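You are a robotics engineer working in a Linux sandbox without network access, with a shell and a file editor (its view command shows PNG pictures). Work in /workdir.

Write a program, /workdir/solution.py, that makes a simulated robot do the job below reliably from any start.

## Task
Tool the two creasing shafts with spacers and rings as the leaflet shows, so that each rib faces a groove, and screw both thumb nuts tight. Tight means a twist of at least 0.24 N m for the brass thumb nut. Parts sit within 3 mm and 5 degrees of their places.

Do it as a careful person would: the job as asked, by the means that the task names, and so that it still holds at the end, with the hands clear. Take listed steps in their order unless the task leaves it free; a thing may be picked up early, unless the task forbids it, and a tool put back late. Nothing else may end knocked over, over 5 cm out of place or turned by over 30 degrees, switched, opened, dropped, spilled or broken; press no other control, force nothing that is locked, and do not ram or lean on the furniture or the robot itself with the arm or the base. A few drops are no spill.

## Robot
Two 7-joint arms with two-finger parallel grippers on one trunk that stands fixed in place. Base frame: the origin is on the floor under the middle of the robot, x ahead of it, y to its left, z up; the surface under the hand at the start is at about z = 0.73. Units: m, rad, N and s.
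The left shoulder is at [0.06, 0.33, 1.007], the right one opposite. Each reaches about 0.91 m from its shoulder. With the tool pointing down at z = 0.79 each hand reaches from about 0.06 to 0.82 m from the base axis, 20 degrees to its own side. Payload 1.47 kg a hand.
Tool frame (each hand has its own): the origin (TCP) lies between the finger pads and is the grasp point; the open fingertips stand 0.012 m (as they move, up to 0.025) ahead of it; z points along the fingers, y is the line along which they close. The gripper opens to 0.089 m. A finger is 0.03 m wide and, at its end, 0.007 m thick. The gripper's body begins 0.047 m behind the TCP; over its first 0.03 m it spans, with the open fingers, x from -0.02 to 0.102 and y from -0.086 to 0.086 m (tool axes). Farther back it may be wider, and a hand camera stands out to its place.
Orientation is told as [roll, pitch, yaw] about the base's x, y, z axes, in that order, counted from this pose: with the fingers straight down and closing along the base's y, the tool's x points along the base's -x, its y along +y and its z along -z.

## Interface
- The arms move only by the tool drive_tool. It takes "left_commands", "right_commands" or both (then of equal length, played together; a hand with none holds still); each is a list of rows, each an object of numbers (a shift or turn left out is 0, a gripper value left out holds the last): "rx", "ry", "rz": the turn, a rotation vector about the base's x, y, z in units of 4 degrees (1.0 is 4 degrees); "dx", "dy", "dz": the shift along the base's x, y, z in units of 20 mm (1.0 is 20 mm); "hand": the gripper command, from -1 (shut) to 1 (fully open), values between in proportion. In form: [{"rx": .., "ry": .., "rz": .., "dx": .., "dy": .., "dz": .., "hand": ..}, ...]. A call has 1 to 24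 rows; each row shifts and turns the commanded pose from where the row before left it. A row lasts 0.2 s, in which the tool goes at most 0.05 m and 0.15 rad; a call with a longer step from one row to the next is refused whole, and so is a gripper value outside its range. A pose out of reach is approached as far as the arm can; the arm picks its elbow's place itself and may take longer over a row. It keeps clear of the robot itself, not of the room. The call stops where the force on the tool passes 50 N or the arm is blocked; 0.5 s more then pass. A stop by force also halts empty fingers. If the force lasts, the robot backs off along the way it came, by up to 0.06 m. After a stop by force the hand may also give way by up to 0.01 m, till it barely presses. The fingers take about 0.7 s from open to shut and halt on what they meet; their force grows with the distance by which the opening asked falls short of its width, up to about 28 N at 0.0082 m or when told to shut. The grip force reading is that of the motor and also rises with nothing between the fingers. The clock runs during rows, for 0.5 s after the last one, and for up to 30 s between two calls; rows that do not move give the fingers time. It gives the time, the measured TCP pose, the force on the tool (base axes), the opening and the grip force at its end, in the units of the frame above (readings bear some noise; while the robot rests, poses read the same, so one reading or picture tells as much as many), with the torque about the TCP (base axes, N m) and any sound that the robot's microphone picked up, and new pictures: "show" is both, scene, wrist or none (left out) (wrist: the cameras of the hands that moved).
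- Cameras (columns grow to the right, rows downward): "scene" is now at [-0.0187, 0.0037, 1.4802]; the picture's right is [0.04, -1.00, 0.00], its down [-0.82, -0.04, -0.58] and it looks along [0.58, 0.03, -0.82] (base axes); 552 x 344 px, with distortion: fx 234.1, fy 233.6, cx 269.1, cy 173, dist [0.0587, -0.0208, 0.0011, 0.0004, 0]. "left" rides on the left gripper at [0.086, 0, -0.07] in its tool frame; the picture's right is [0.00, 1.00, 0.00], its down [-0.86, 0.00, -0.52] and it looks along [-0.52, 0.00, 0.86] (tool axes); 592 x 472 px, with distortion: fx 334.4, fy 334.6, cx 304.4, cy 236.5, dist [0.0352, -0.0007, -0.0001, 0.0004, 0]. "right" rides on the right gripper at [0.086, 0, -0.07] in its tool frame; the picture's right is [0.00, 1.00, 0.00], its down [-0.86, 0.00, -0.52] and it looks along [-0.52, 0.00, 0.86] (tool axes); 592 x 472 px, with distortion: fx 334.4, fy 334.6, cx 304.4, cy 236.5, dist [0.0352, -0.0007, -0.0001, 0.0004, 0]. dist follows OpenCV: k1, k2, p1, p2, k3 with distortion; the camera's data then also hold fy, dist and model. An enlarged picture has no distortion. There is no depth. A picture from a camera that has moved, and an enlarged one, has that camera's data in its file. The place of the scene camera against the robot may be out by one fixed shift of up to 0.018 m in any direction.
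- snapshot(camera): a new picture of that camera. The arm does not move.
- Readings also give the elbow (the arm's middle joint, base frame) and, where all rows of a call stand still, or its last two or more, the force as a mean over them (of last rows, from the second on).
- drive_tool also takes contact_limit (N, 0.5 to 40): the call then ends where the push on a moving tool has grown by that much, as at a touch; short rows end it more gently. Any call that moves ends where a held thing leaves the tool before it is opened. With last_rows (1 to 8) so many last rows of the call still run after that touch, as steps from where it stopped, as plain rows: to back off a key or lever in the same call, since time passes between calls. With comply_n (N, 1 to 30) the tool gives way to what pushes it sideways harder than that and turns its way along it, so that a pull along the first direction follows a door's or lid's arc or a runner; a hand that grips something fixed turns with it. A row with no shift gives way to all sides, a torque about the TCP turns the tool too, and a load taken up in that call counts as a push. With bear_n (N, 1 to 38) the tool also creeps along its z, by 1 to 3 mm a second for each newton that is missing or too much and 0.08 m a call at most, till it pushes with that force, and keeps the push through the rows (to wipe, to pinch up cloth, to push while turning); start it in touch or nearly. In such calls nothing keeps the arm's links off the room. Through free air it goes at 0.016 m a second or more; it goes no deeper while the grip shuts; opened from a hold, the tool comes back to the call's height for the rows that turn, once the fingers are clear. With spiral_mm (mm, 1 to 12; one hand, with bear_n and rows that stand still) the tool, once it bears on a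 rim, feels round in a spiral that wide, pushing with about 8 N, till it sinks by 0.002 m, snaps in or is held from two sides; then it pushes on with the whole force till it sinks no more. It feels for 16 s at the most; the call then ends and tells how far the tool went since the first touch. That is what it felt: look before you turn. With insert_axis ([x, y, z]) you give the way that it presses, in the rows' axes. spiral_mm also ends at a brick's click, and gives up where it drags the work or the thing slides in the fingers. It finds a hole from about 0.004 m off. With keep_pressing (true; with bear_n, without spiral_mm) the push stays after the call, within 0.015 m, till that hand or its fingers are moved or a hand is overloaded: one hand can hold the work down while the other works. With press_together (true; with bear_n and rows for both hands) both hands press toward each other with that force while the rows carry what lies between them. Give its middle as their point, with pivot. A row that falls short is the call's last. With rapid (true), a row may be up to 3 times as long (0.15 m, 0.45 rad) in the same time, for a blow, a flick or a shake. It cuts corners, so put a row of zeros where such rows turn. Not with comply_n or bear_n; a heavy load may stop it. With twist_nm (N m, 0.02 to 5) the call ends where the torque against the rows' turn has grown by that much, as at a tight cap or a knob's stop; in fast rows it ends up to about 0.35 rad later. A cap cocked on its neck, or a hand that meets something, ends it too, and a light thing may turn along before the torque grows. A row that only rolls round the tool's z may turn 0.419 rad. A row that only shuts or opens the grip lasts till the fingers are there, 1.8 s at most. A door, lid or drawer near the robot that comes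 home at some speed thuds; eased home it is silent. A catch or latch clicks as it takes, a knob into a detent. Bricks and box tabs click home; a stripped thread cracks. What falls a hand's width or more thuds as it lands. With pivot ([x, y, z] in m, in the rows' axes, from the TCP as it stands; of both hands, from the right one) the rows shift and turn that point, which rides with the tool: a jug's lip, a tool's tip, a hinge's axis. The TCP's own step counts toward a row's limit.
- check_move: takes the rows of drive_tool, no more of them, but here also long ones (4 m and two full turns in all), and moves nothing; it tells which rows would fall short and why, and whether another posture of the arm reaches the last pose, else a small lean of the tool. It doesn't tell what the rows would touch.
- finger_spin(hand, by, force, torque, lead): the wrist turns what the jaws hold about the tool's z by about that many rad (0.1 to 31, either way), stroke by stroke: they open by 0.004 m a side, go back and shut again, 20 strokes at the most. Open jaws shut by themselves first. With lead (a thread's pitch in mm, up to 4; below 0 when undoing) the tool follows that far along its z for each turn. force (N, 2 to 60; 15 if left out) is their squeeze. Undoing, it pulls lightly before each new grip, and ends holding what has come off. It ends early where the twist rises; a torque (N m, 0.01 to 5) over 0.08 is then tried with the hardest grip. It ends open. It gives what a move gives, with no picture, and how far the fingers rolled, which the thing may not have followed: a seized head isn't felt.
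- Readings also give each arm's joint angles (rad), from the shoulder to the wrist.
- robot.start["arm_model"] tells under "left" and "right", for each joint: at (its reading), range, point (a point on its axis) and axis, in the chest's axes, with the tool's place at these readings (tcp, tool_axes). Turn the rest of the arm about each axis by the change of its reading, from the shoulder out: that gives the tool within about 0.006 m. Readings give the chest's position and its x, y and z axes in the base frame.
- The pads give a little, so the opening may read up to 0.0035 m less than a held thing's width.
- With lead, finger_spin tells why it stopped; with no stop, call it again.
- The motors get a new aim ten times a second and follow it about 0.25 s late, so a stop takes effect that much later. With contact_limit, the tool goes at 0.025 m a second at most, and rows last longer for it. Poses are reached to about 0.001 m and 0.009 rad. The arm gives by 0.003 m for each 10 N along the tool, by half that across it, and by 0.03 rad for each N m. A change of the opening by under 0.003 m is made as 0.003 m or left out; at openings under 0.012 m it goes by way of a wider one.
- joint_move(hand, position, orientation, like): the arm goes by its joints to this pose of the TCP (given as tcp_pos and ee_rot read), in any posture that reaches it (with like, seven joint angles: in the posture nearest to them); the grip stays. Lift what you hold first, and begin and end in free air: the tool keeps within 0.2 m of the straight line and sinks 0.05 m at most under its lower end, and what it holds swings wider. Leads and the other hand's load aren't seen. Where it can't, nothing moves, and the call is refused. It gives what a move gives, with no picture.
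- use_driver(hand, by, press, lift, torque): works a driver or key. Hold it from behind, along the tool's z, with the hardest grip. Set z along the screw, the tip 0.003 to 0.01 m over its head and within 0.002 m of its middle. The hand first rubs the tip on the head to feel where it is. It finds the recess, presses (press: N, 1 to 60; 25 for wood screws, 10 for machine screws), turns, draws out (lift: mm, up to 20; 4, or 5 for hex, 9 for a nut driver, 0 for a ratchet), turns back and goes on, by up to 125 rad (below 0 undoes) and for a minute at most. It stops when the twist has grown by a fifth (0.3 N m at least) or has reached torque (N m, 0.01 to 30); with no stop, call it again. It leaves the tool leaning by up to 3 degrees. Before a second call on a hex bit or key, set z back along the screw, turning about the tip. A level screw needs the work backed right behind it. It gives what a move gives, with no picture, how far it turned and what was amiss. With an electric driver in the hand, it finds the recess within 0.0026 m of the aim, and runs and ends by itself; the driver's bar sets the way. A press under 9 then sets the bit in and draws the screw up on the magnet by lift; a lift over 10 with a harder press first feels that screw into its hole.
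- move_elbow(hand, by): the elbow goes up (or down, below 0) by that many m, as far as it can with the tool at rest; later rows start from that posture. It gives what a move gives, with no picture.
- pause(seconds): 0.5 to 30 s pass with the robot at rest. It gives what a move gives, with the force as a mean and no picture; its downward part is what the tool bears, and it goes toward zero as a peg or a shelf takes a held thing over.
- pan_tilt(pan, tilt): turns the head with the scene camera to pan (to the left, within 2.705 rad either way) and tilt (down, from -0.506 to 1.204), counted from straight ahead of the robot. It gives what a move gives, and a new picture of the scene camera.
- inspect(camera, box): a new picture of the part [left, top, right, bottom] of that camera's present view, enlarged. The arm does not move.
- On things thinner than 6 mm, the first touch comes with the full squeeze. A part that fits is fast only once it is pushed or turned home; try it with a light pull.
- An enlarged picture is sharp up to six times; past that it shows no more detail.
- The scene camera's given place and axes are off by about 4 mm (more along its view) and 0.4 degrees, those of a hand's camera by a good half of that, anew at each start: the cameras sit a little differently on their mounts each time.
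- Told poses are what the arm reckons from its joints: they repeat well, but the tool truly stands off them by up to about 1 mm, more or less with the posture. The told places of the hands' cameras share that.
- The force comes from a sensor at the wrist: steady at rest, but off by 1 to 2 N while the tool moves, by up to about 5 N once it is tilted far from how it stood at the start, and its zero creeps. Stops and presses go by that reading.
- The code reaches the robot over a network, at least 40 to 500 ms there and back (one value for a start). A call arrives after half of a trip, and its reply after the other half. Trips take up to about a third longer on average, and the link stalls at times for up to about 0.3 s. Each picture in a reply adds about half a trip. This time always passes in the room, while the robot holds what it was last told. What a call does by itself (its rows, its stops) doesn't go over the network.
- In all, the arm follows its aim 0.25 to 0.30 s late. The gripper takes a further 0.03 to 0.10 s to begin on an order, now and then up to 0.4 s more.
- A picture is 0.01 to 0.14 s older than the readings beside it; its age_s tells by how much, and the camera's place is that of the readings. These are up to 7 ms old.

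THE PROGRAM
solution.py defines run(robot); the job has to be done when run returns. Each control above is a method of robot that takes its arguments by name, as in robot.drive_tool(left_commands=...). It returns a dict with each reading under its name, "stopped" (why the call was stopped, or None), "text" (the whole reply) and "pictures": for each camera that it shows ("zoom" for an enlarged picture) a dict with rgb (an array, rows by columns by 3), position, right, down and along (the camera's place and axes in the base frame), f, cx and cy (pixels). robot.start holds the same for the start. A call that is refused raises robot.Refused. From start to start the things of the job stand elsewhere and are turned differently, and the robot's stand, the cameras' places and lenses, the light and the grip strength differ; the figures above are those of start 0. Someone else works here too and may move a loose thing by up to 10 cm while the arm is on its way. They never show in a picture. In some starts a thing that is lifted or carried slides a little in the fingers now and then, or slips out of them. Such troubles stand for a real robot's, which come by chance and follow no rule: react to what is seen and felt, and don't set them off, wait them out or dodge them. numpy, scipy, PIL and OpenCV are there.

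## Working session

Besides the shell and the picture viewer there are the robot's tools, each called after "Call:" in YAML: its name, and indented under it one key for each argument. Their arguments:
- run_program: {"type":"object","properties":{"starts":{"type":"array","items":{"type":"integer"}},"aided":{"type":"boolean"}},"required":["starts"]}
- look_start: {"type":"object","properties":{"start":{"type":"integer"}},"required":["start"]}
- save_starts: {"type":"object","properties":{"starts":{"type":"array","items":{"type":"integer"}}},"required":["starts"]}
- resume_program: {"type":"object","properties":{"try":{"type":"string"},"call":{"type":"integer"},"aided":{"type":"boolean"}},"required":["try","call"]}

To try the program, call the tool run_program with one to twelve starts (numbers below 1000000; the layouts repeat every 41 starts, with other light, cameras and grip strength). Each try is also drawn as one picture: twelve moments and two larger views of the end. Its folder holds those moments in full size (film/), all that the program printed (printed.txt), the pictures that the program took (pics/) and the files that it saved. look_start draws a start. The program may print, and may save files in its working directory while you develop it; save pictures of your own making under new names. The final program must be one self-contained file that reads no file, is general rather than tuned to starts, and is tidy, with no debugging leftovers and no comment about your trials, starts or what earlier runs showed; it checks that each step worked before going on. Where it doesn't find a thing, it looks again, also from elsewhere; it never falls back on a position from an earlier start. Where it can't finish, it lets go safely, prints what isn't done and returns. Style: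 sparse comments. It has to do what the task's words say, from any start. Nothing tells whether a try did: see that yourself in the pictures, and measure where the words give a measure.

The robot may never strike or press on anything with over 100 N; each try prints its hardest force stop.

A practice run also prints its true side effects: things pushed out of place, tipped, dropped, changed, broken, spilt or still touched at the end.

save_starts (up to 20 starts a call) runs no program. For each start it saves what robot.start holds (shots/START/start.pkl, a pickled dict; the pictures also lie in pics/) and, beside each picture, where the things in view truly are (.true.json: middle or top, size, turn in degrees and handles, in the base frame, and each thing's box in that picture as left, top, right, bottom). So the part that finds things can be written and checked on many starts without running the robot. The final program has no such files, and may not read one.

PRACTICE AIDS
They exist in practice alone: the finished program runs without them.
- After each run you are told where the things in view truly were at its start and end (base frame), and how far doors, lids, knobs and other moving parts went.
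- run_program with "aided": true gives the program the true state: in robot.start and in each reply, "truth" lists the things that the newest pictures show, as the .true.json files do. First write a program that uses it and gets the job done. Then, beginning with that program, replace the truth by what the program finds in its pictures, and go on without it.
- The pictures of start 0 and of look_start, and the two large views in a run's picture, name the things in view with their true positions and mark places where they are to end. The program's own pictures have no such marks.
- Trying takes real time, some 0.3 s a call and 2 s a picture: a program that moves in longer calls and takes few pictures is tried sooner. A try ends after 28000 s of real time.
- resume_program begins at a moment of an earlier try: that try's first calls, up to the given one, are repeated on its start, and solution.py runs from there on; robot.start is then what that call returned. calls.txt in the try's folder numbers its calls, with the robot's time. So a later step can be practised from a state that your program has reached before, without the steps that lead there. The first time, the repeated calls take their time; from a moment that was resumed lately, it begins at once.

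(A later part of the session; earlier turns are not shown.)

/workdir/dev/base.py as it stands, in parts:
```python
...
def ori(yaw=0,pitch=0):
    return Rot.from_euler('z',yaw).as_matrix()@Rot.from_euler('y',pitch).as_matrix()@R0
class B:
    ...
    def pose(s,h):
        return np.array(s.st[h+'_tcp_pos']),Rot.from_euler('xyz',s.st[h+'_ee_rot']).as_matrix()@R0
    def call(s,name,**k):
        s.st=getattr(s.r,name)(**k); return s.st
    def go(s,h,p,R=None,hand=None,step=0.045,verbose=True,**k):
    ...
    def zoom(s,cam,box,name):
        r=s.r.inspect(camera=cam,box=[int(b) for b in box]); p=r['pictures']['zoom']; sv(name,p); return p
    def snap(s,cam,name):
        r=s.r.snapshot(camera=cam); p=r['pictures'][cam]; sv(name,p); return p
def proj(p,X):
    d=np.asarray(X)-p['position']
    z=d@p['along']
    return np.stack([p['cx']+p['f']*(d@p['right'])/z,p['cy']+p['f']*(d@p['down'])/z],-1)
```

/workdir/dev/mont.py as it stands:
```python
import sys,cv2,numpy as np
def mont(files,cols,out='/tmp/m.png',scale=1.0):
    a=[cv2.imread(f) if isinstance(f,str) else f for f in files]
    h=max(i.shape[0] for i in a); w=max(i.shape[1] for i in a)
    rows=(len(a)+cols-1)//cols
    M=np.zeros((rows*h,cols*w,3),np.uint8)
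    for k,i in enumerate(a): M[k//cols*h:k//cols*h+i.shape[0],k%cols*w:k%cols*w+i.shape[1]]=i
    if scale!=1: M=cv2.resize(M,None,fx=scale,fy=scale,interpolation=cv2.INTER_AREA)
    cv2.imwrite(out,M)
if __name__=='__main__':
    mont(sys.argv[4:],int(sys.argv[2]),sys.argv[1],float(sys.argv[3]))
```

View /tmp/m.png

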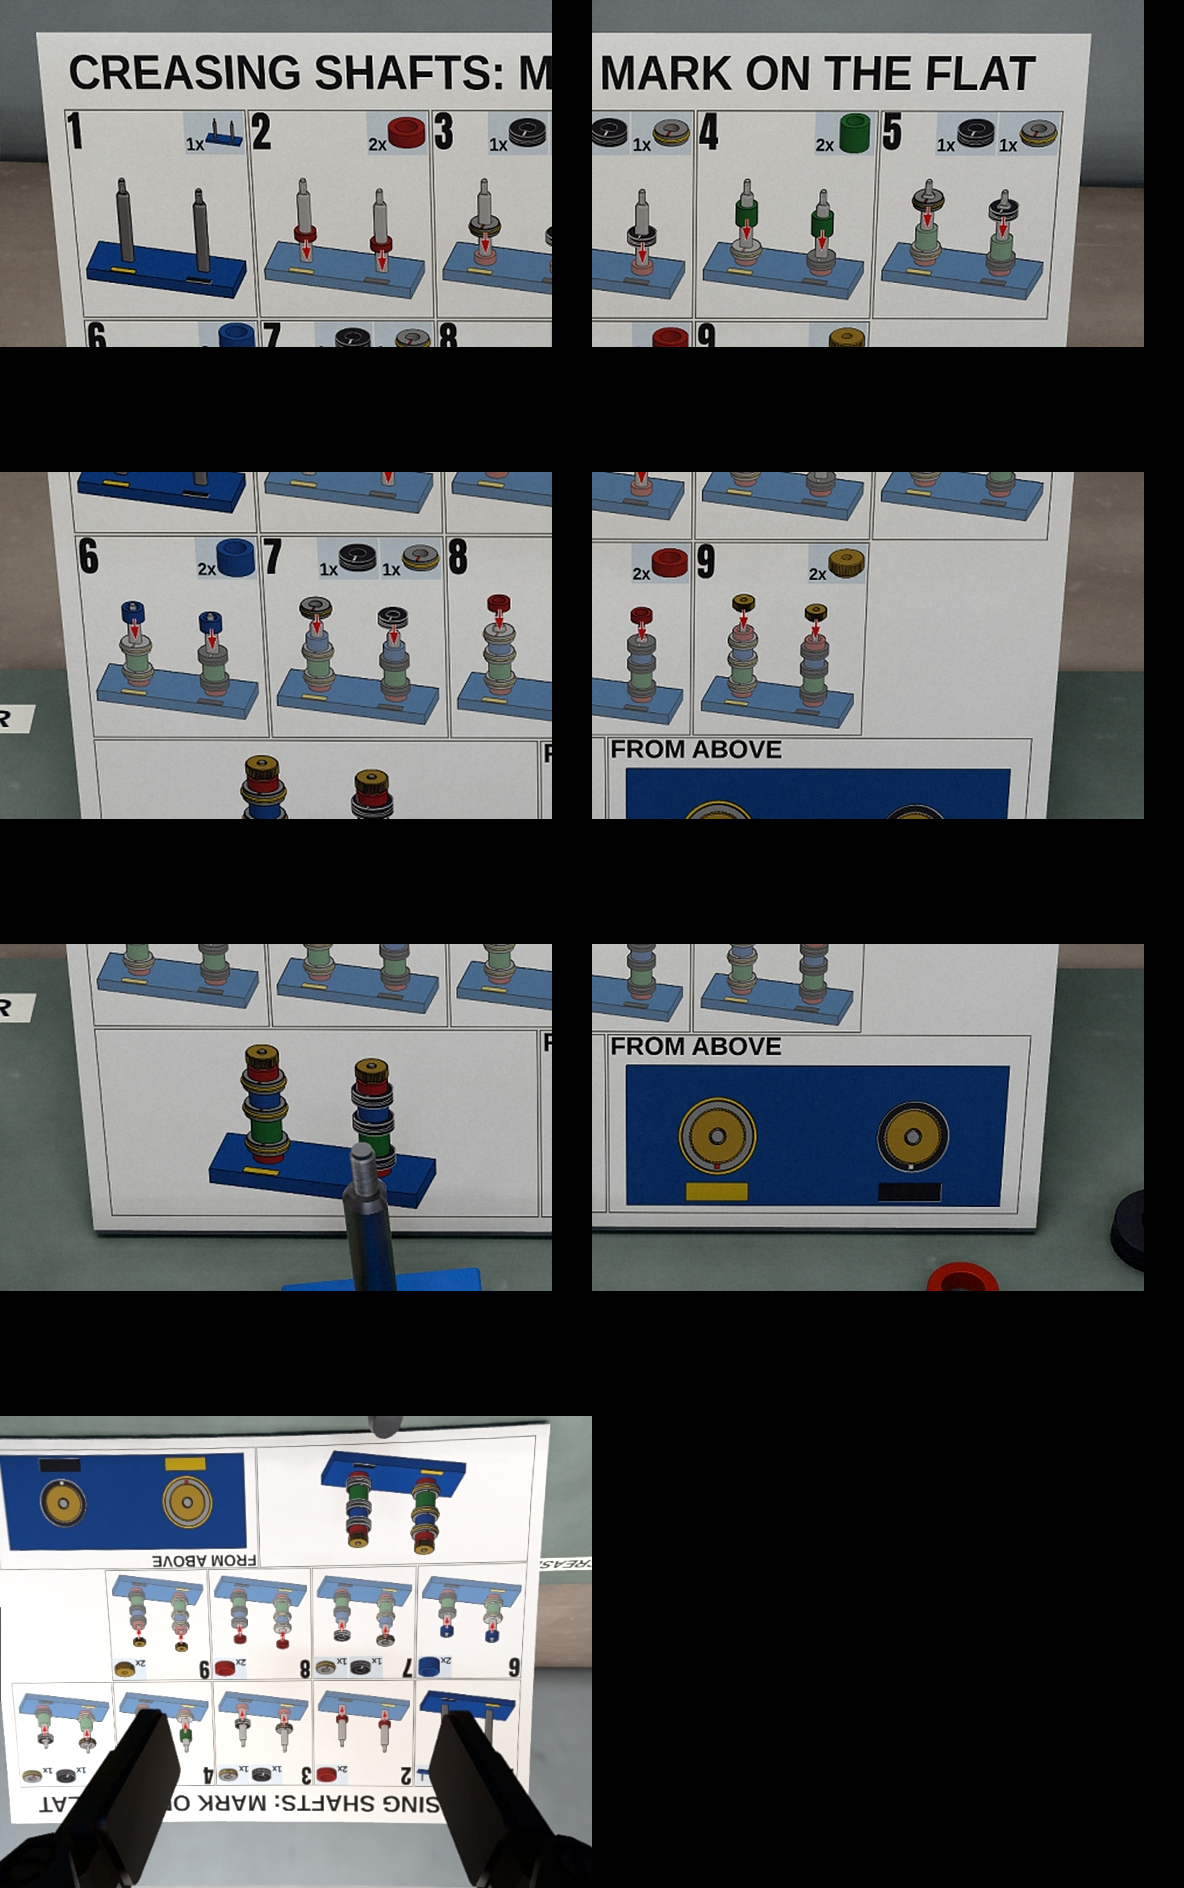

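View /tmp/m2.png

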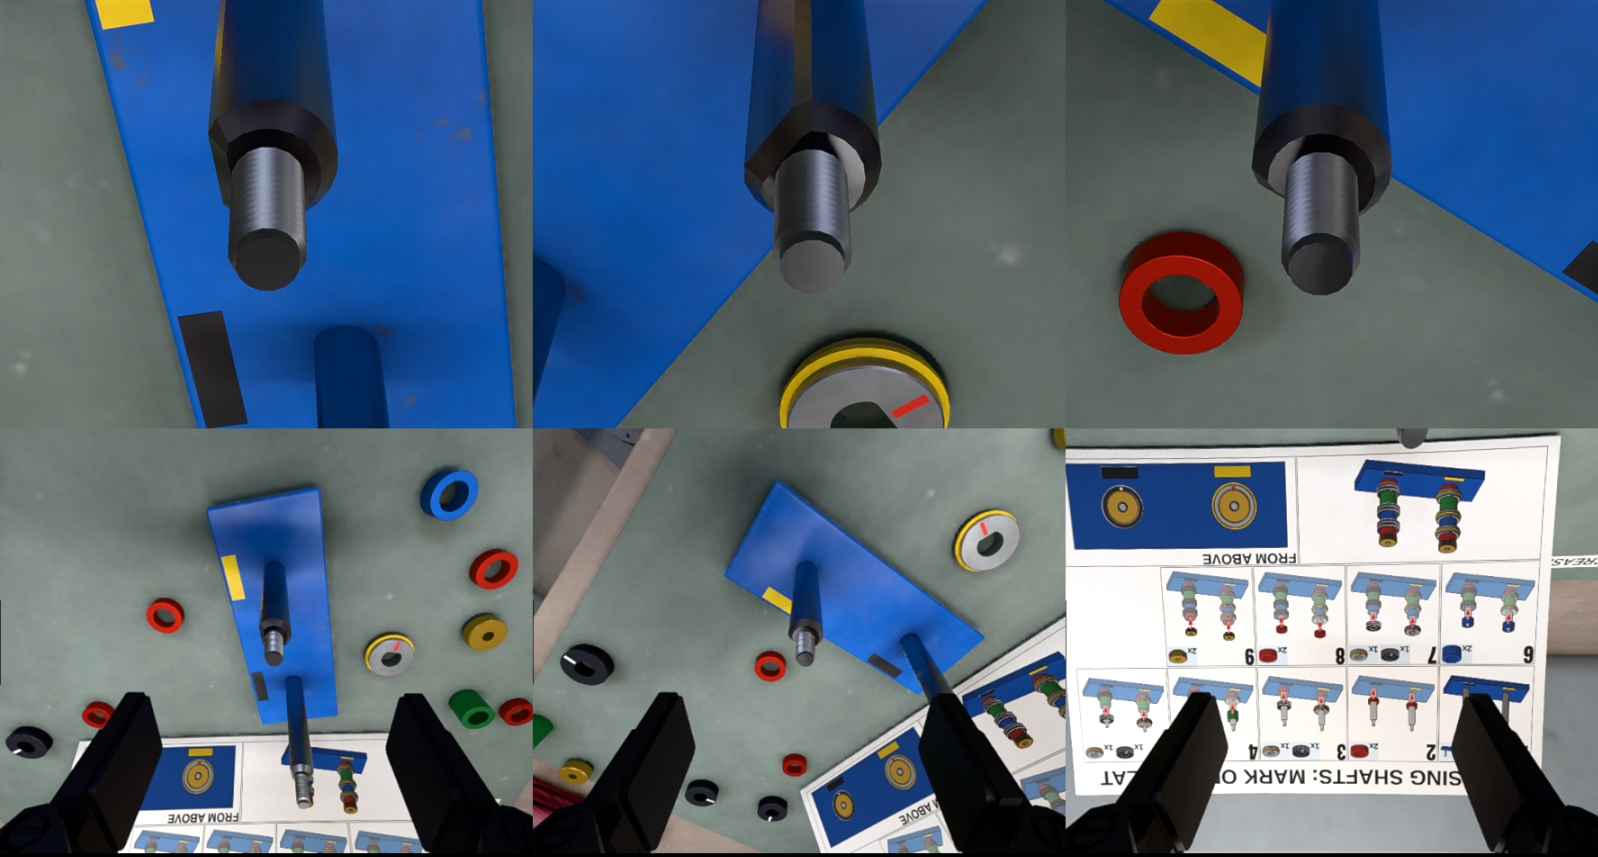

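```bash
cd /workdir; cat > dev/lay.py <<'E'
import numpy as np,json
def truth(s):
    T={}
    for c in ('scene','left','right'):
        for t in json.load(open(f'/workdir/shots/{s}/pics/000_{c}.true.json'))['things']:
            T[(t['name'],tuple(t['centre']))]=t
    return list(T.values())
E
cd dev; python3 -c "
from lay import *
import pickle
S=np.array([[0.06,0.33],[0.06,-0.33]])
for s in range(40):
    T=truth(s); st=[t for t in T if 'stand' in t['name']][0]
    c=np.array(st['centre'][:2]); a=np.radians(st['yaw']); u=np.array([np.cos(a),np.sin(a)])
    d=lambda p:np.linalg.norm(S-p,axis=1)
    P=[t for t in T if 'stand' not in t['name'] and 'creaser' not in t['name']]
    far=sorted([(round(d(np.array(t['centre'][:2])).min(),3),t['name'][:4]) for t in P])
    ds=min(min(np.linalg.norm(np.array(t['centre'][:2])-(c+k*0.06*u)) for k in (-1,1)) for t in P)
    dp=min(np.linalg.norm(np.maximum(np.abs([(np.array(t['centre'][:2])-c)@u,np.cross(u,np.array(t['centre'][:2])-c)])-[0.12,0.045],0))-t['size'][0]/2 for t in P)
    st0=pickle.load(open(f'../shots/{s}/start.pkl','rb'))
    print(s,'rib',d(c-0.06*u).round(3),'groove',d(c+0.06*u).round(3),'far',[(float(a),b) for a,b in far[-2:]],'near',far[0][0],'dshaft %.3f gap %.3f'%(ds,dp),st0['left_joint angles'][6],st0['right_joint angles'][6],st0['left_ee_rot'][2])
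print([t for t in truth(17) if 'creaser' in t['name']])
" 2>/dev/null
```

```text
0 rib [0.453 0.582] groove [0.55  0.681] far [(0.614, 'red '), (0.631, 'groo')] near 0.265 dshaft 0.105 gap 0.035 -2.559 -2.597 0.0
1 rib [0.672 0.605] groove [0.746 0.559] far [(0.674, 'groo'), (0.677, 'blue')] near 0.359 dshaft 0.154 gap 0.062 -2.649 -2.424 -0.002
2 rib [0.733 0.699] groove [0.802 0.66 ] far [(0.711, 'red '), (0.732, 'gree')] near 0.414 dshaft 0.117 gap 0.024 -2.477 -2.604 0.0
3 rib [0.636 0.596] groove [0.712 0.547] far [(0.694, 'rib '), (0.707, 'groo')] near 0.362 dshaft 0.083 gap 0.020 -2.531 -2.426 -0.002
4 rib [0.672 0.596] groove [0.606 0.655] far [(0.708, 'red '), (0.732, 'red ')] near 0.402 dshaft 0.082 gap 0.019 -2.419 -2.62 0.0
5 rib [0.664 0.626] groove [0.578 0.516] far [(0.68, 'gree'), (0.691, 'rib ')] near 0.368 dshaft 0.119 gap 0.043 -2.417 -2.782 -0.002
6 rib [0.58  0.583] groove [0.492 0.484] far [(0.56, 'groo'), (0.574, 'rib ')] near 0.258 dshaft 0.091 gap 0.026 -2.733 -2.457 0.0
7 rib [0.664 0.674] groove [0.73  0.622] far [(0.743, 'bras'), (0.744, 'rib ')] near 0.428 dshaft 0.091 gap 0.017 -2.409 -2.492 0.0
8 rib [0.6   0.659] groove [0.663 0.597] far [(0.649, 'rib '), (0.678, 'groo')] near 0.389 dshaft 0.122 gap 0.040 -2.7 -2.62 0.0
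9 rib [0.618 0.624] groove [0.688 0.569] far [(0.671, 'red '), (0.681, 'groo')] near 0.365 dshaft 0.102 gap 0.038 -2.723 -2.416 0.0
10 rib [0.61  0.492] groove [0.516 0.404] far [(0.514, 'groo'), (0.543, 'rib ')] near 0.227 dshaft 0.184 gap 0.116 -2.656 -2.431 0.0
11 rib [0.667 0.72 ] groove [0.56  0.622] far [(0.676, 'groo'), (0.691, 'red ')] near 0.364 dshaft 0.111 gap 0.023 -2.793 -2.625 0.0
12 rib [0.591 0.773] groove [0.616 0.687] far [(0.665, 'groo'), (0.693, 'gree')] near 0.334 dshaft 0.115 gap 0.041 -2.552 -2.56 0.0
13 rib [0.624 0.568] groove [0.506 0.515] far [(0.592, 'red '), (0.601, 'blue')] near 0.3 dshaft 0.123 gap 0.029 -2.733 -2.625 0.0
14 rib [0.552 0.62 ] groove [0.62  0.552] far [(0.605, 'rib '), (0.665, 'groo')] near 0.32 dshaft 0.113 gap 0.031 -2.37 -2.459 0.0
15 rib [0.669 0.651] groove [0.568 0.55 ] far [(0.623, 'rib '), (0.644, 'red ')] near 0.309 dshaft 0.091 gap 0.022 -2.688 -2.468 0.0
16 rib [0.579 0.59 ] groove [0.653 0.53 ] far [(0.581, 'blue'), (0.634, 'rib ')] near 0.329 dshaft 0.084 gap 0.022 -2.538 -2.426 -0.002
17 rib [0.537 0.374] groove [0.613 0.476] far [(0.517, 'blue'), (0.539, 'red ')] near 0.246 dshaft 0.106 gap 0.034 -2.459 2.81 0.0
18 rib [0.553 0.477] groove [0.444 0.425] far [(0.54, 'red '), (0.544, 'rib ')] near 0.222 dshaft 0.138 gap 0.065 -2.419 -2.409 -0.002
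19 rib [0.577 0.693] groove [0.633 0.623] far [(0.669, 'groo'), (0.691, 'red ')] near 0.377 dshaft 0.114 gap 0.037 -2.55 -2.611 0.002
20 rib [0.669 0.77 ] groove [0.718 0.708] far [(0.79, 'red '), (0.803, 'groo')] near 0.459 dshaft 0.088 gap 0.018 -2.419 -2.616 0.0
21 rib [0.635 0.749] groove [0.687 0.687] far [(0.742, 'groo'), (0.759, 'gree')] near 0.429 dshaft 0.112 gap 0.036 -2.403 -2.676 0.0
22 rib [0.571 0.569] groove [0.69  0.634] far [(0.656, 'rib '), (0.68, 'red ')] near 0.362 dshaft 0.129 gap 0.065 -2.676 -2.426 0.0
23 rib [0.761 0.622] groove [0.689 0.664] far [(0.61, 'gree'), (0.626, 'rib ')] near 0.326 dshaft 0.141 gap 0.053 -2.604 -2.423 0.0
24 rib [0.608 0.563] groove [0.687 0.511] far [(0.63, 'rib '), (0.637, 'groo')] near 0.308 dshaft 0.092 gap 0.018 -2.417 -2.403 0.0
25 rib [0.621 0.631] groove [0.69  0.576] far [(0.662, 'bras'), (0.682, 'gree')] near 0.349 dshaft 0.115 gap 0.043 -2.546 -2.424 0.0
26 rib [0.673 0.686] groove [0.565 0.591] far [(0.717, 'bras'), (0.756, 'groo')] near 0.423 dshaft 0.095 gap 0.026 -2.426 -2.414 -0.002
27 rib [0.637 0.698] groove [0.698 0.641] far [(0.702, 'red '), (0.737, 'red ')] near 0.402 dshaft 0.102 gap 0.029 -2.353 -2.41 -0.002
28 rib [0.642 0.701] groove [0.701 0.642] far [(0.709, 'red '), (0.712, 'rib ')] near 0.413 dshaft 0.115 gap 0.022 -2.77 -2.632 -0.002
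29 rib [0.601 0.381] groove [0.683 0.489] far [(0.593, 'groo'), (0.618, 'gree')] near 0.274 dshaft 0.100 gap 0.027 -2.656 -2.433 0.0
30 rib [0.686 0.645] groove [0.731 0.572] far [(0.645, 'groo'), (0.683, 'red ')] near 0.398 dshaft 0.144 gap 0.052 -2.487 -2.426 0.0
31 rib [0.724 0.683] groove [0.645 0.566] far [(0.741, 'red '), (0.747, 'rib ')] near 0.424 dshaft 0.139 gap 0.041 -2.55 -2.695 -0.002
32 rib [0.579 0.59 ] groove [0.653 0.53 ] far [(0.635, 'rib '), (0.651, 'groo')] near 0.341 dshaft 0.107 gap 0.029 -2.676 -2.435 0.0
33 rib [0.555 0.666] groove [0.655 0.652] far [(0.63, 'red '), (0.639, 'groo')] near 0.316 dshaft 0.123 gap 0.043 -2.464 -2.463 0.0
34 rib [0.456 0.702] groove [0.486 0.603] far [(0.643, 'rib '), (0.65, 'red ')] near 0.315 dshaft 0.119 gap 0.047 2.702 -2.632 0.002
35 rib [0.69  0.564] groove [0.602 0.601] far [(0.742, 'blue'), (0.753, 'groo')] near 0.403 dshaft 0.155 gap 0.067 2.435 -2.452 0.0
36 rib [0.541 0.608] groove [0.654 0.614] far [(0.618, 'groo'), (0.629, 'blue')] near 0.325 dshaft 0.144 gap 0.059 -2.585 -2.454 0.0
37 rib [0.603 0.568] groove [0.484 0.551] far [(0.668, 'gree'), (0.675, 'groo')] near 0.336 dshaft 0.152 gap 0.074 -2.381 -2.642 0.0
38 rib [0.603 0.555] groove [0.685 0.506] far [(0.645, 'groo'), (0.65, 'bras')] near 0.31 dshaft 0.102 gap 0.027 -2.438 -2.429 0.0
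39 rib [0.713 0.777] groove [0.603 0.753] far [(0.747, 'red '), (0.762, 'gree')] near 0.404 dshaft 0.127 gap 0.037 -2.77 -2.498 0.002
[{'name': 'creaser leaflet', 'centre': [0.661, -0.205, 0.869], 'size': [0.42, 0.193, 0.265], 'yaw': -91.0, 'tilt': 0, 'foot_top_z': [0.736, 1.001], 'box': [241, 199, 614, 478]}]
```

```bash
cd /workdir; cat dev/base.py > solution.py; cat >> solution.py <<'E'
def tip(w):
    s=(0.035465-(0.089-w)/2)/0.055
    return 0.012+0.055*np.sqrt(1-s*s)-0.042
def hv(w): return float(np.clip(w/0.089*2-1,-1,1))
def wrap(a): return (a+np.pi)%(2*np.pi)-np.pi
def short(r,h='left'): return (r['stopped'],r['time_s'],r[h+'_tcp_pos'],r[h+'_ee_rot'],r[h+'_wrist_force'],r[h+'_wrist_torque'],r[h+'_gripper_width'],r[h+'_grasp_force'],[l for l in r['text'].split('\n') if not l.startswith(('left','right','chest','head','time'))])
def run(robot):
    b=B(robot); T=robot.start['truth']
    st=[t for t in T if 'stand' in t['name']][0]
    c=np.array(st['centre']); a=np.radians(st['yaw']); u=np.array([np.cos(a),np.sin(a),0])
    b.go('right',[0.35,-0.42,1.05],ori(0))
    s=c-u*0.06
    top=0.756; h='left'
    used=[]
    for k,name in enumerate(['red spacer','rib ring','green spacer','rib ring','blue spacer','rib ring','red spacer','brass thumb nut']):
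        t=[t for t in T if t['name']==name and t['centre'][1]>0.1 and t not in used][0]; used.append(t)
        p=np.array(t['centre']); D=t['size'][0]; H=t['size'][2]
        y0=y1=0.
        if 'ring' in name:
            d=wrap(a-np.radians(t['yaw'])); y0=max(0,-d)-0.3; y1=y0+d
        off=tip(D)+0.002
        b.go(h,[p[0],p[1],0.93],ori(y0),hand=hv(D+0.02))
        b.go(h,[p[0],p[1],0.81],ori(y0))
        pc=b.snap(h,f'a{k}'); q=proj(pc,p); b.zoom(h,[q[0]-70,q[1]-60,q[0]+70,q[1]+60],f'az{k}')
        b.go(h,[p[0],p[1],0.736+off],ori(y0),step=0.02)
        print(short(b.call('drive_tool',left_commands=[{'hand':-1}])))
        b.go(h,[p[0],p[1],0.93],ori(y0))
        b.go(h,[s[0],s[1],0.89+off+0.025],ori(y1))
        b.go(h,[s[0],s[1],0.89+off+0.02],ori(y1))
        pc=b.snap(h,f'b{k}'); b.zoom(h,[200,150,410,400],f'bz{k}')
        z=max(top+off-0.002,0.89-0.047+0.004)
        if 'nut' in name:
            b.go(h,[s[0],s[1],0.89+off-0.012],ori(y1),contact_limit=5,step=0.002)
            print(short(b.st))
            b.zoom(h,[200,150,410,400],f'n0')
            for i in range(4):
                r=b.call('finger_spin',hand=h,by=12,force=30,torque=0.3,lead=1.5)
                print(short(r))
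                b.zoom(h,[200,150,410,400],f'n{i+1}')
            break
        b.go(h,[s[0],s[1],z],ori(y1),contact_limit=8,step=0.005)
        print(short(b.st))
        print(short(b.call('drive_tool',left_commands=[{'hand':hv(D+0.015)}])))
        b.go(h,[s[0],s[1],0.93],ori(y1))
        b.snap(h,f'c{k}')
        top+=H
    b.go(h,[s[0],s[1],0.96])
    b.go(h,[0.35,0.42,1.05],ori(0))
E
```

```text
(no output)
```

Call:
run_program:
  starts: [0]
  aided: true

```text
start 0: the program crashed; ended at 97 s after 80 calls; force stops 0; side effects: none; picture: runs/006_start0/film.png
truly, at the start (base frame, m): creasing shaft stand middle [0.51, 0.112, 0.813], turned 10.0 degrees; red spacer middle [0.452, 0.298, 0.742], turned 160.0 degrees; rib ring middle [0.324, 0.355, 0.743], turned 140.0 degrees; green spacer middle [0.612, 0.327, 0.751], turned 60.0 degrees; rib ring middle [0.544, 0.224, 0.743], turned -100.0 degrees; blue spacer middle [0.391, 0.237, 0.746], turned -149.0 degrees; rib ring middle [0.411, 0.411, 0.743], turned -166.0 degrees; red spacer middle [0.624, 0.39, 0.742], turned -114.0 degrees; red spacer middle [0.633, -0.109, 0.742], turned 96.0 degrees; groove ring middle [0.578, -0.25, 0.743], turned 103.0 degrees; green spacer middle [0.353, -0.278, 0.751], turned 27.0 degrees; groove ring middle [0.357, -0.141, 0.743], turned -96.0 degrees; blue spacer middle [0.519, -0.313, 0.746], turned 14.0 degrees; groove ring middle [0.679, -0.208, 0.743], turned 29.0 degrees; red spacer middle [0.499, -0.006, 0.742], turned -89.0 degrees; brass thumb nut middle [0.515, 0.311, 0.744], turned 162.0 degrees
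truly, at the end (base frame, m): creasing shaft stand middle [0.51, 0.112, 0.813], turned 10.0 degrees; red spacer middle [0.449, 0.101, 0.762], turned 164.0 degrees; rib ring middle [0.355, 0.312, 0.743], turned 144.0 degrees; green spacer middle [0.449, 0.101, 0.782], turned 60.0 degrees; rib ring middle [0.449, 0.101, 0.804], turned 13.0 degrees; blue spacer middle [0.449, 0.102, 0.821], turned -163.0 degrees; rib ring middle [0.411, 0.411, 0.743], turned -166.0 degrees; red spacer middle [0.624, 0.39, 0.742], turned -114.0 degrees; red spacer middle [0.633, -0.109, 0.742], turned 96.0 degrees; groove ring middle [0.578, -0.25, 0.743], turned 103.0 degrees; green spacer middle [0.353, -0.278, 0.751], turned 27.0 degrees; groove ring middle [0.357, -0.141, 0.743], turned -96.0 degrees; blue spacer middle [0.519, -0.313, 0.746], turned 14.0 degrees; groove ring middle [0.679, -0.208, 0.743], turned 29.0 degrees; red spacer middle [0.499, -0.006, 0.742], turned -89.0 degrees; brass thumb nut middle [0.515, 0.311, 0.744], turned 162.0 degrees
0.1 -0.3] [-0.11 -0.23 -0.17] None 81.1 [0.0, 0.1, 0.2] 0.0547
(None, 82.4, [0.3914, 0.2372, 0.7622], [-0.002, -0.005, -0.003], [-0.1, -0.1, 0.1], [0.02, -0.02, 0.0], 0.0339, 27.6, [])
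go left [0.391 0.237 0.93 ] err [-0.8 -1.3  0.6] [ 0.29 -0.   -0.17] None 83.9 [-0.2, 0.3, -0.6] 0.0339
go left [0.4509 0.1016 0.9413] err [-0.1  0.9 -1. ] [-0.    0.23  0.29] None 86.2 [-0.1, 0.1, -0.3] 0.0339
go left [0.4509 0.1016 0.9363] err [0.2 0.7 0.4] [ 0.    0.11 -0.23] None 87.0 [-0.1, 0.2, -0.4] 0.0339
go left [0.4509 0.1016 0.8503] err [-0.8  0.  31.8] [-0.   -0.4  -0.11] stopped in row 13 (left hand): the force on the tool changed by as much as was asked; the commanded pose now lies on the row's line, as far along as the tool got 90.7 [-1.1, -0.2, 0.7] 0.0323
("stopped in row 13 (left hand): the force on the tool changed by as much as was asked; the commanded pose now lies on the row's line, as far along as the tool got", 90.7, [0.4501, 0.1016, 0.8821], [0.0, -0.007, -0.002], [-1.1, -0.2, 0.7], [-0.01, -0.05, 0.02], 0.0323, 27.9, ["stopped in row 13 (left hand): the force on the tool changed by as much as was asked; the commanded pose now lies on the row's line, as far along as the tool got"])
(None, 92.8, [0.4513, 0.1014, 0.8822], [0.0, -0.007, -0.002], [-0.2, -0.2, 0.2], [0.04, -0.03, 0.01], 0.0496, 0.2, [])
go left [0.4509 0.1016 0.93  ] err [-0.   0.2  0. ] [0.   0.23 0.  ] None 93.9 [0.1, 0.0, 0.0] 0.0496
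go left [0.411 0.411 0.93 ] err [  22.9 -183.1    0.2] [ 0.12  0.03 10.6 ] None 95.4 [-0.1, 0.0, -0.2] 0.0675
go left [0.411 0.411 0.81 ] err [  22.6 -175.9  113.4] [ 0.73  0.14 10.71] None 96.2 [0.0, 0.0, 0.1] 0.0675
Traceback (most recent call last):
  File "solution.py", line 61, in run
    pc=b.snap(h,f'a{k}'); q=proj(pc,p); b.zoom(h,[q[0]-70,q[1]-60,q[0]+70,q[1]+60],f'az{k}')
                                        ~~~~~~^^^^^^^^^^^^^^^^^^^^^^^^^^^^^^^^^^^^^^^^^^^^^^
  File "solution.py", line 31, in zoom
    r=s.r.inspect(camera=cam,box=[int(b) for b in box]); p=r['pictures']['zoom']; sv(name,p); return p
Refused: 612 is not a number from 0 to 592
```

```bash
cd /workdir; grep -v '^go' runs/006_start0/printed.txt | cut -c1-420
```

```text
(None, 8.3, [0.4522, 0.2986, 0.761], [0.0, 0.0, -0.002], [0.0, 0.0, 0.1], [0.01, 0.01, 0.0], 0.0323, 28.0, [])
("stopped in row 12 (left hand): the force on the tool changed by as much as was asked; the commanded pose now lies on the row's line, as far along as the tool got", 15.8, [0.45, 0.1016, 0.8903], [-0.005, -0.005, -0.002], [-1.4, 0.2, 0.7], [0.01, 0.02, 0.0], 0.0323, 27.8, ["stopped in row 12 (left hand): the force on the tool changed by as much as was asked; the commanded pose now lies on the row's line, as far along
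(None, 16.9, [0.4511, 0.1018, 0.8905], [-0.005, -0.005, -0.002], [-0.1, 0.1, -0.2], [0.0, -0.02, -0.01], 0.0496, 0.0, [])
(None, 26.1, [0.3245, 0.3546, 0.7615], [0.002, 0.001, 1.964], [0.2, -0.1, 0.1], [0.02, 0.04, 0.0], 0.0, 22.5, [])
("stopped in row 6 (left hand): the force on the tool changed by as much as was asked; the commanded pose now lies on the row's line, as far along as the tool got", 34.8, [0.4511, 0.1014, 0.9145], [0.002, 0.0, -0.297], [0.1, 0.1, 0.5], [-0.01, 0.02, 0.0], 0.0, 23.2, ["stopped in row 6 (left hand): the force on the tool changed by as much as was asked; the commanded pose now lies on the row's line, as far along as the
(None, 36.2, [0.4506, 0.1009, 0.9149], [0.003, 0.0, -0.295], [-0.2, -0.1, -0.2], [0.0, -0.02, 0.0], 0.0627, 0.0, [])
(None, 43.7, [0.6123, 0.3274, 0.7629], [0.002, -0.005, -0.001], [0.1, 0.1, 0.1], [0.02, 0.0, 0.0], 0.0336, 28.0, [])
(None, 53.0, [0.4511, 0.1018, 0.8464], [0.003, 0.004, 0.0], [0.4, 0.1, -0.3], [0.01, 0.01, 0.0], 0.0323, 28.0, [])
(None, 54.3, [0.4511, 0.1016, 0.8465], [0.002, 0.004, 0.0], [0.0, 0.0, 0.1], [0.01, 0.01, 0.0], 0.0496, 0.0, [])
(None, 62.0, [0.5437, 0.2237, 0.7616], [0.003, 0.0, -0.302], [0.3, -0.9, 0.0], [0.0, 0.04, 0.0], 0.0477, 27.8, [])
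(None, 72.5, [0.4499, 0.1018, 0.8465], [0.004, 0.003, 1.625], [-3.0, 0.4, -0.4], [-0.02, 0.07, 0.0], 0.0477, 27.5, [])
(None, 73.5, [0.4513, 0.1018, 0.8467], [0.004, 0.003, 1.625], [-0.2, 0.2, 0.0], [-0.02, -0.03, -0.01], 0.0627, 0.0, [])
(None, 82.4, [0.3914, 0.2372, 0.7622], [-0.002, -0.005, -0.003], [-0.1, -0.1, 0.1], [0.02, -0.02, 0.0], 0.0339, 27.6, [])
("stopped in row 13 (left hand): the force on the tool changed by as much as was asked; the commanded pose now lies on the row's line, as far along as the tool got", 90.7, [0.4501, 0.1016, 0.8821], [0.0, -0.007, -0.002], [-1.1, -0.2, 0.7], [-0.01, -0.05, 0.02], 0.0323, 27.9, ["stopped in row 13 (left hand): the force on the tool changed by as much as was asked; the commanded pose now lies on the row's line, as far al
(None, 92.8, [0.4513, 0.1014, 0.8822], [0.0, -0.007, -0.002], [-0.2, -0.2, 0.2], [0.04, -0.03, 0.01], 0.0496, 0.2, [])
Traceback (most recent call last):
  File "solution.py", line 61, in run
    pc=b.snap(h,f'a{k}'); q=proj(pc,p); b.zoom(h,[q[0]-70,q[1]-60,q[0]+70,q[1]+60],f'az{k}')
                                        ~~~~~~^^^^^^^^^^^^^^^^^^^^^^^^^^^^^^^^^^^^^^^^^^^^^^
  File "solution.py", line 31, in zoom
    r=s.r.inspect(camera=cam,box=[int(b) for b in box]); p=r['pictures']['zoom']; sv(name,p); return p
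Refused: 612 is not a number from 0 to 592
```

```bash
cd /workdir; grep '^go' runs/006_start0/printed.txt | cut -c1-130 | sed -n '1,22p'; cd runs/006_start0; python3 ../../dev/mont.py /tmp/m.png 4 0.7 a0.png az0.png b0.png bz0.png a1.png az3.png b3.png bz3.png c0.png c3.png c4.png bz2.png
```

```text
go right [ 0.35 -0.42  1.05] err [0.4 1.2 0.3] [ 0.06  0.11 -0.11] None 2.9 [0.2, 0.1, -0.2] 0.089
go left [0.452 0.298 0.93 ] err [ 0.   0.  -0.3] [0.   0.11 0.  ] None 4.1 [0.2, -0.1, 0.0] 0.0547
go left [0.452 0.298 0.81 ] err [-0.2 -0.7  0.9] [0.   0.11 0.  ] None 5.4 [-0.2, -0.2, 0.2] 0.0547
go left [0.452  0.298  0.7623] err [-0.3  0.7 -1. ] [ 0.    0.   -0.11] None 7.0 [-0.1, 0.3, -0.1] 0.0547
go left [0.452 0.298 0.93 ] err [0.3 0.3 0.6] [ 0.   -0.4   0.11] None 9.9 [-0.2, -0.1, -0.4] 0.0323
go left [0.4509 0.1016 0.9413] err [ 0.1 -0.3  0.3] [0.17 0.23 0.11] None 11.6 [0.2, 0.2, -0.3] 0.0323
go left [0.4509 0.1016 0.9363] err [-0.5  0.2 -0.3] [ 0.06  0.23 -0.  ] None 12.5 [-0.1, 0.0, -0.1] 0.0323
go left [0.4509 0.1016 0.847 ] err [-0.9  0.  43.3] [-0.29 -0.29 -0.12] stopped in row 12 (left hand): the force on the tool chang
go left [0.4509 0.1016 0.93  ] err [-0.7  0.2 -0.7] [ 0.11 -0.   -0.17] None 17.7 [-0.2, 0.1, -0.4] 0.0496
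go left [0.324 0.355 0.93 ] err [ 0.4  0.3 -0.9] [-0.26 -0.11  0.18] None 21.6 [0.1, -0.1, 0.0] 0.0675
go left [0.324 0.355 0.81 ] err [-0.5  0.2 -0.2] [0.37 0.16 0.18] None 23.0 [-0.1, 0.3, 0.0] 0.0675
go left [0.324  0.355  0.7609] err [ 0.1 -0.4  0.5] [-0.1   0.08 -0.28] None 24.6 [-0.1, 0.1, -0.2] 0.0675
go left [0.324 0.355 0.93 ] err [-0.2 -0.3 -0.6] [-0.15 -0.38  0.18] None 27.6 [-0.1, 0.0, -0.1] 0.0
go left [0.4509 0.1016 0.9399] err [1.2 0.4 0.6] [ 0.14  0.08 -0.23] None 31.6 [-0.1, 0.3, 0.0] 0.0
go left [0.4509 0.1016 0.9349] err [-0.3  0.1 -0.5] [ 0.14  0.08 -0.23] None 32.5 [-0.1, 0.1, 0.1] 0.0
go left [0.4509 0.1016 0.847 ] err [ 0.2 -0.2 67.5] [ 0.11 -0.03  0.17] stopped in row 6 (left hand): the force on the tool change
go left [0.4509 0.1016 0.93  ] err [-0.1 -0.4 -0.2] [-0.43 -0.04 -0.29] None 37.1 [-0.1, -0.4, -0.2] 0.0627
go left [0.612 0.327 0.93 ] err [ 0.   0.6 -0.6] [ 0.    0.   -0.11] None 39.4 [-0.1, -0.1, 0.1] 0.0547
go left [0.612 0.327 0.81 ] err [ 0.1  0.  -0.7] [0.17 0.12 0.29] None 40.8 [0.0, 0.2, -0.1] 0.0547
go left [0.612  0.327  0.7623] err [0.7 0.4 0.6] [ 0.17 -0.29  0.  ] None 42.4 [-0.1, 0.0, 0.0] 0.0547
go left [0.612 0.327 0.93 ] err [-0.6  0.2  0. ] [0.11 0.   0.  ] None 45.2 [0.3, 0.3, -0.6] 0.0336
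go left [0.4509 0.1016 0.9413] err [ 0.4  0.  -0.4] [0.   0.   0.11] None 47.4 [-0.2, 0.1, -0.4] 0.0336
```

View /tmp/m.png

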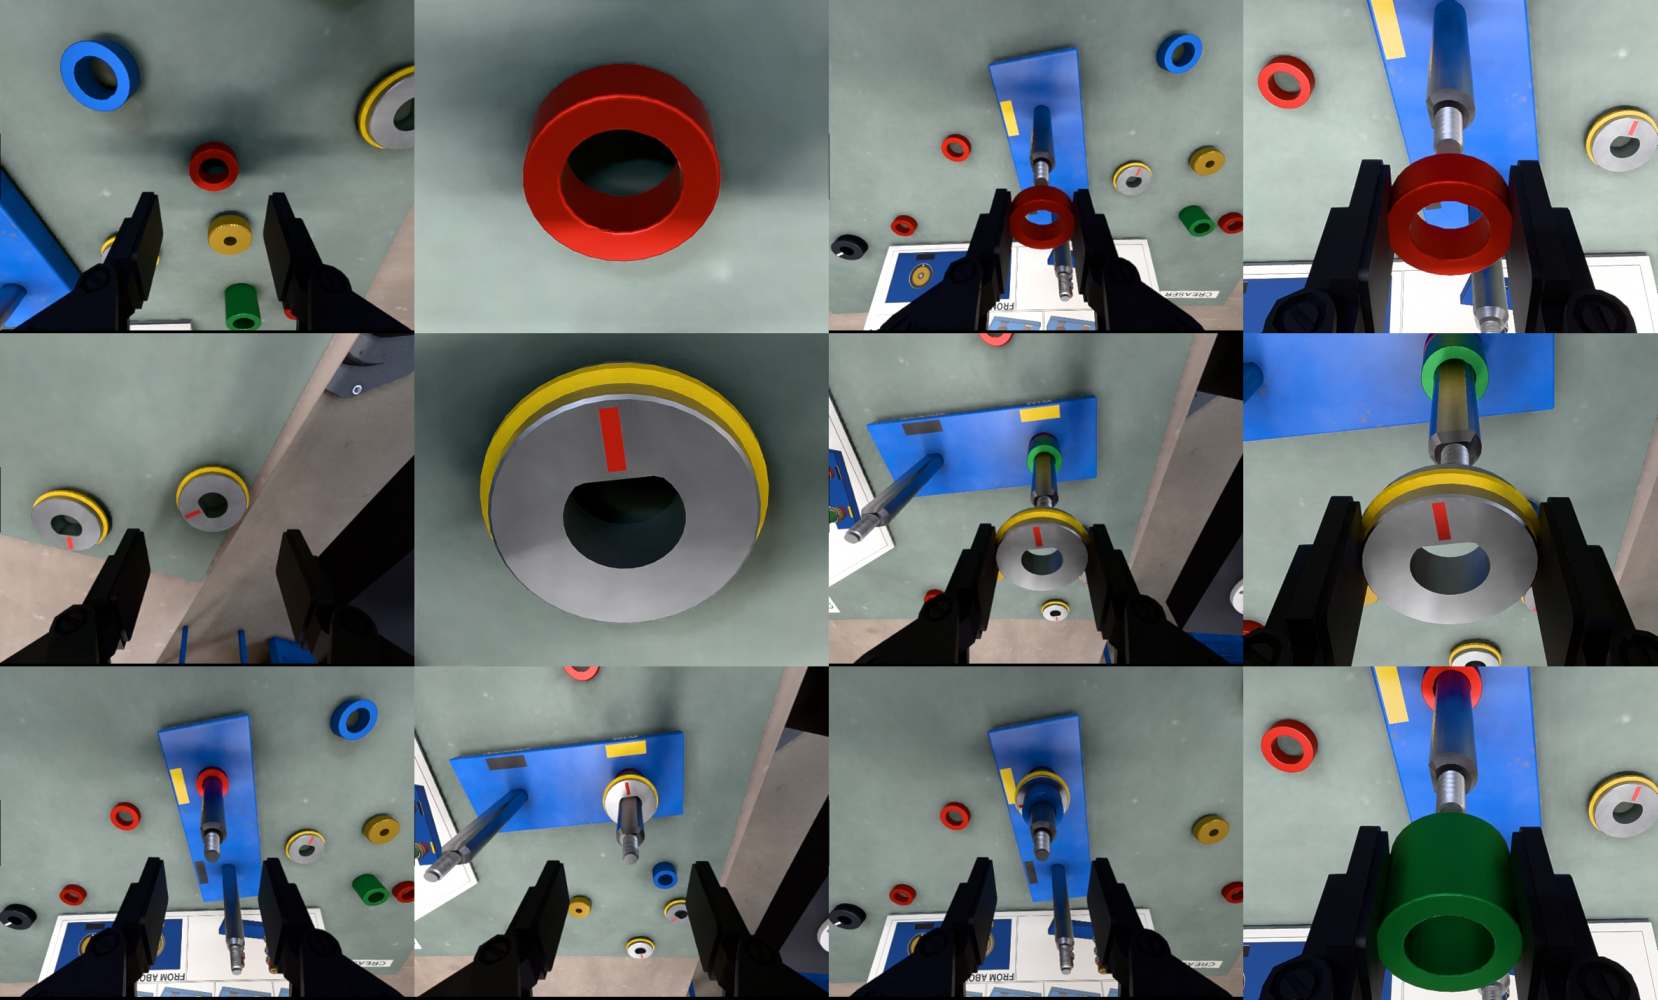

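```bash
cd /workdir; tail -8 runs/006_start0/calls.txt; cat dev/base.py > solution.py; cat >> solution.py <<'E'
def extra(r): return [l for l in r['text'].split('\n') if not l.startswith(('left_','right_','chest','head','time'))]
def rows(b,h,p,R,n=1):
    p0,Ra=b.pose(h); d=np.array(p)-p0; rv=Rot.from_matrix(R@Ra.T).as_rotvec()
    return [dict(zip(('dx','dy','dz','rx','ry','rz'),map(float,np.r_[d/n/0.02,np.degrees(rv)/n/4])))]*n
def run(robot):
    b=B(robot); h='left'
    print(robot.start['text']); print(robot.start.keys())
    r=robot.check_move(left_commands=rows(b,h,[0.411,0.411,0.93],ori(-0.3),7)); print(r.keys()); print(r['text'])
    r=robot.check_move(left_commands=rows(b,h,[0.411,0.411,0.93],ori(0.3),7)); print(r['text'])
    r=robot.check_move(left_commands=rows(b,h,[0.78,0.3,0.93],ori(0.3),3)); print(r['text'])
    r=b.go(h,[0.411,0.411,0.93],ori(-0.3)); print(r['left_joint angles'],r['left_elbow'],extra(r))
    for p,y in [([0.411,0.411,0.93],0.5),([0.411,0.411,0.93],2),([0.411,0.411,0.93],3.5),([0.411,0.411,0.93],5),([0.411,0.411,0.93],5.8),([0.411,0.411,0.93],3.5),([0.411,0.411,0.93],1),([0.72,0.3,0.93],1),([0.75,0.3,0.93],1),([0.76,0.3,0.93],1),([0.77,0.3,0.93],1),([0.78,0.3,0.93],1),([0.5,0.3,0.93],1)]:
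        r=b.go(h,p,ori(y)); print(y,r['left_joint angles'],r['left_elbow'],extra(r))
E
```

```text
72 87.3 s inspect
73 90.7 s drive_tool
74 92.8 s drive_tool
75 93.9 s drive_tool
76 94.0 s snapshot
77 95.4 s drive_tool
78 96.2 s drive_tool
79 96.4 s snapshot
```

Call:
resume_program:
  try: "006_start0"
  call: 76

```text
start 0: the program ran to its end; ended at 125 s after 17 calls; force stops 0; side effects: none; picture: runs/007_start0/film.png
truly, at the start (base frame, m): creasing shaft stand middle [0.51, 0.112, 0.813], turned 10.0 degrees; red spacer middle [0.452, 0.298, 0.742], turned 160.0 degrees; rib ring middle [0.324, 0.355, 0.743], turned 140.0 degrees; green spacer middle [0.612, 0.327, 0.751], turned 60.0 degrees; rib ring middle [0.544, 0.224, 0.743], turned -100.0 degrees; blue spacer middle [0.391, 0.237, 0.746], turned -149.0 degrees; rib ring middle [0.411, 0.411, 0.743], turned -166.0 degrees; red spacer middle [0.624, 0.39, 0.742], turned -114.0 degrees; red spacer middle [0.633, -0.109, 0.742], turned 96.0 degrees; groove ring middle [0.578, -0.25, 0.743], turned 103.0 degrees; green spacer middle [0.353, -0.278, 0.751], turned 27.0 degrees; groove ring middle [0.357, -0.141, 0.743], turned -96.0 degrees; blue spacer middle [0.519, -0.313, 0.746], turned 14.0 degrees; groove ring middle [0.679, -0.208, 0.743], turned 29.0 degrees; red spacer middle [0.499, -0.006, 0.742], turned -89.0 degrees; brass thumb nut middle [0.515, 0.311, 0.744], turned 162.0 degrees
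truly, at the end (base frame, m): creasing shaft stand middle [0.51, 0.112, 0.813], turned 10.0 degrees; red spacer middle [0.449, 0.101, 0.762], turned 164.0 degrees; rib ring middle [0.355, 0.312, 0.743], turned 144.0 degrees; green spacer middle [0.449, 0.101, 0.782], turned 60.0 degrees; rib ring middle [0.449, 0.101, 0.804], turned 13.0 degrees; blue spacer middle [0.449, 0.102, 0.821], turned -163.0 degrees; rib ring middle [0.411, 0.411, 0.743], turned -166.0 degrees; red spacer middle [0.624, 0.39, 0.742], turned -114.0 degrees; red spacer middle [0.633, -0.109, 0.742], turned 96.0 degrees; groove ring middle [0.578, -0.25, 0.743], turned 103.0 degrees; green spacer middle [0.353, -0.278, 0.751], turned 27.0 degrees; groove ring middle [0.357, -0.141, 0.743], turned -96.0 degrees; blue spacer middle [0.519, -0.313, 0.746], turned 14.0 degrees; groove ring middle [0.679, -0.208, 0.743], turned 29.0 degrees; red spacer middle [0.499, -0.006, 0.742], turned -89.0 degrees; brass thumb nut middle [0.515, 0.311, 0.744], turned 162.0 degrees
err [ 0.5  0.6 -0.1] [ 0.05 -0.03  0.01] None 108.1 [0.2, 0.3, 0.2] 0.0496
5.8 [1.552, 0.934, -2.014, 2.414, 0.84, 1.353, 1.733] [0.1121, 0.1091, 1.1988] ["left joints allow a turn about the tool's z of: [5.411, -1.571]"]
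go left [0.411 0.411 0.93 ] err [ 0.3 -0.2 -0.2] [0.21 0.08 0.07] None 112.1 [-0.1, 0.3, 0.1] 0.0496
3.5 [1.955, 0.522, -2.257, 2.459, 0.449, 1.077, -0.239] [0.054, 0.206, 1.278] ["left joints allow a turn about the tool's z of: [3.142, -3.84]"]
go left [0.411 0.411 0.93 ] err [0.8 0.6 0.2] [0.19 0.08 0.  ] None 116.4 [0.1, 0.1, 0.0] 0.0496
1 [2.402, 0.367, -2.656, 2.475, 0.195, 1.002, -2.531] [0.0309, 0.27, 1.2969] ["left joints allow a turn about the tool's z of: [0.524, -6.283]"]
go left [0.72 0.3  0.93] err [-0.6 -0.7 -0.7] [ 0.1  -0.06  0.23] None 118.7 [0.0, 0.2, 0.2] 0.0496
1 [2.786, -0.838, -2.416, 1.093, -0.529, 1.386, -1.85] [0.3011, 0.382, 1.1738] ["left joints allow a turn about the tool's z of: [1.222, -5.061]"]
go left [0.75 0.3  0.93] err [-0.2  1.3  2. ] [-0.42 -0.34 -0.17] None 119.5 [-1.5, 2.3, 2.8] 0.0493
1 [2.909, -0.998, -2.443, 0.764, -0.564, 1.51, -1.915] [0.329, 0.3589, 1.132] ["left joints allow a turn about the tool's z of: [1.222, -5.061]"]
go left [0.76 0.3  0.93] err [ 1.3 -1.3  0.1] [-0.16 -0.03 -0.29] None 120.5 [-1.0, 1.9, 2.4] 0.0496
1 [3.051, -1.152, -2.489, 0.424, -0.588, 1.642, -1.984] [0.3459, 0.324, 1.088] ["left joints allow a turn about the tool's z of: [1.047, -4.887]"]
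go left [0.77 0.3  0.93] err [-9.  -1.4 -0.3] [-0.1   0.06 -0.29] None 121.4 [-1.6, 1.6, 2.8] 0.0496
1 [3.053, -1.154, -2.491, 0.421, -0.588, 1.642, -1.984] [0.3471, 0.3226, 1.0868] ['left hand out of reach, approached as far as the arm can: row 1 (row 1: joint 1 at its end (1 is at the shoulder); short by 0.008 m and 0.0 rad)', "left joints allow a turn about the tool's z of: [1.047, -4.887]"]
go left [0.78 0.3  0.93] err [-17.2  -1.1  -0.7] [ 0.29 -0.39  0.23] None 122.2 [-2.2, 1.2, 3.5] 0.0496
1 [3.061, -1.161, -2.498, 0.407, -0.592, 1.641, -1.977] [0.3471, 0.3209, 1.0851] ['left hand out of reach, approached as far as the arm can: row 1 (row 1: joint 1 at its end (1 is at the shoulder); short by 0.018 m and 0.0 rad)', "left joints allow a turn about the tool's z of: [1.047, -4.887]"]
go left [0.5  0.3  0.93] err [-0.6  0.8 -1. ] [-0.13  0.22  0.11] None 125.4 [-0.1, 0.2, 0.0] 0.0496
1 [1.611, -0.49, -1.408, 2.183, -0.545, 1.112, -1.653] [0.1172, 0.4591, 1.2691] ["left joints allow a turn about the tool's z of: [1.745, -5.061]"]
```

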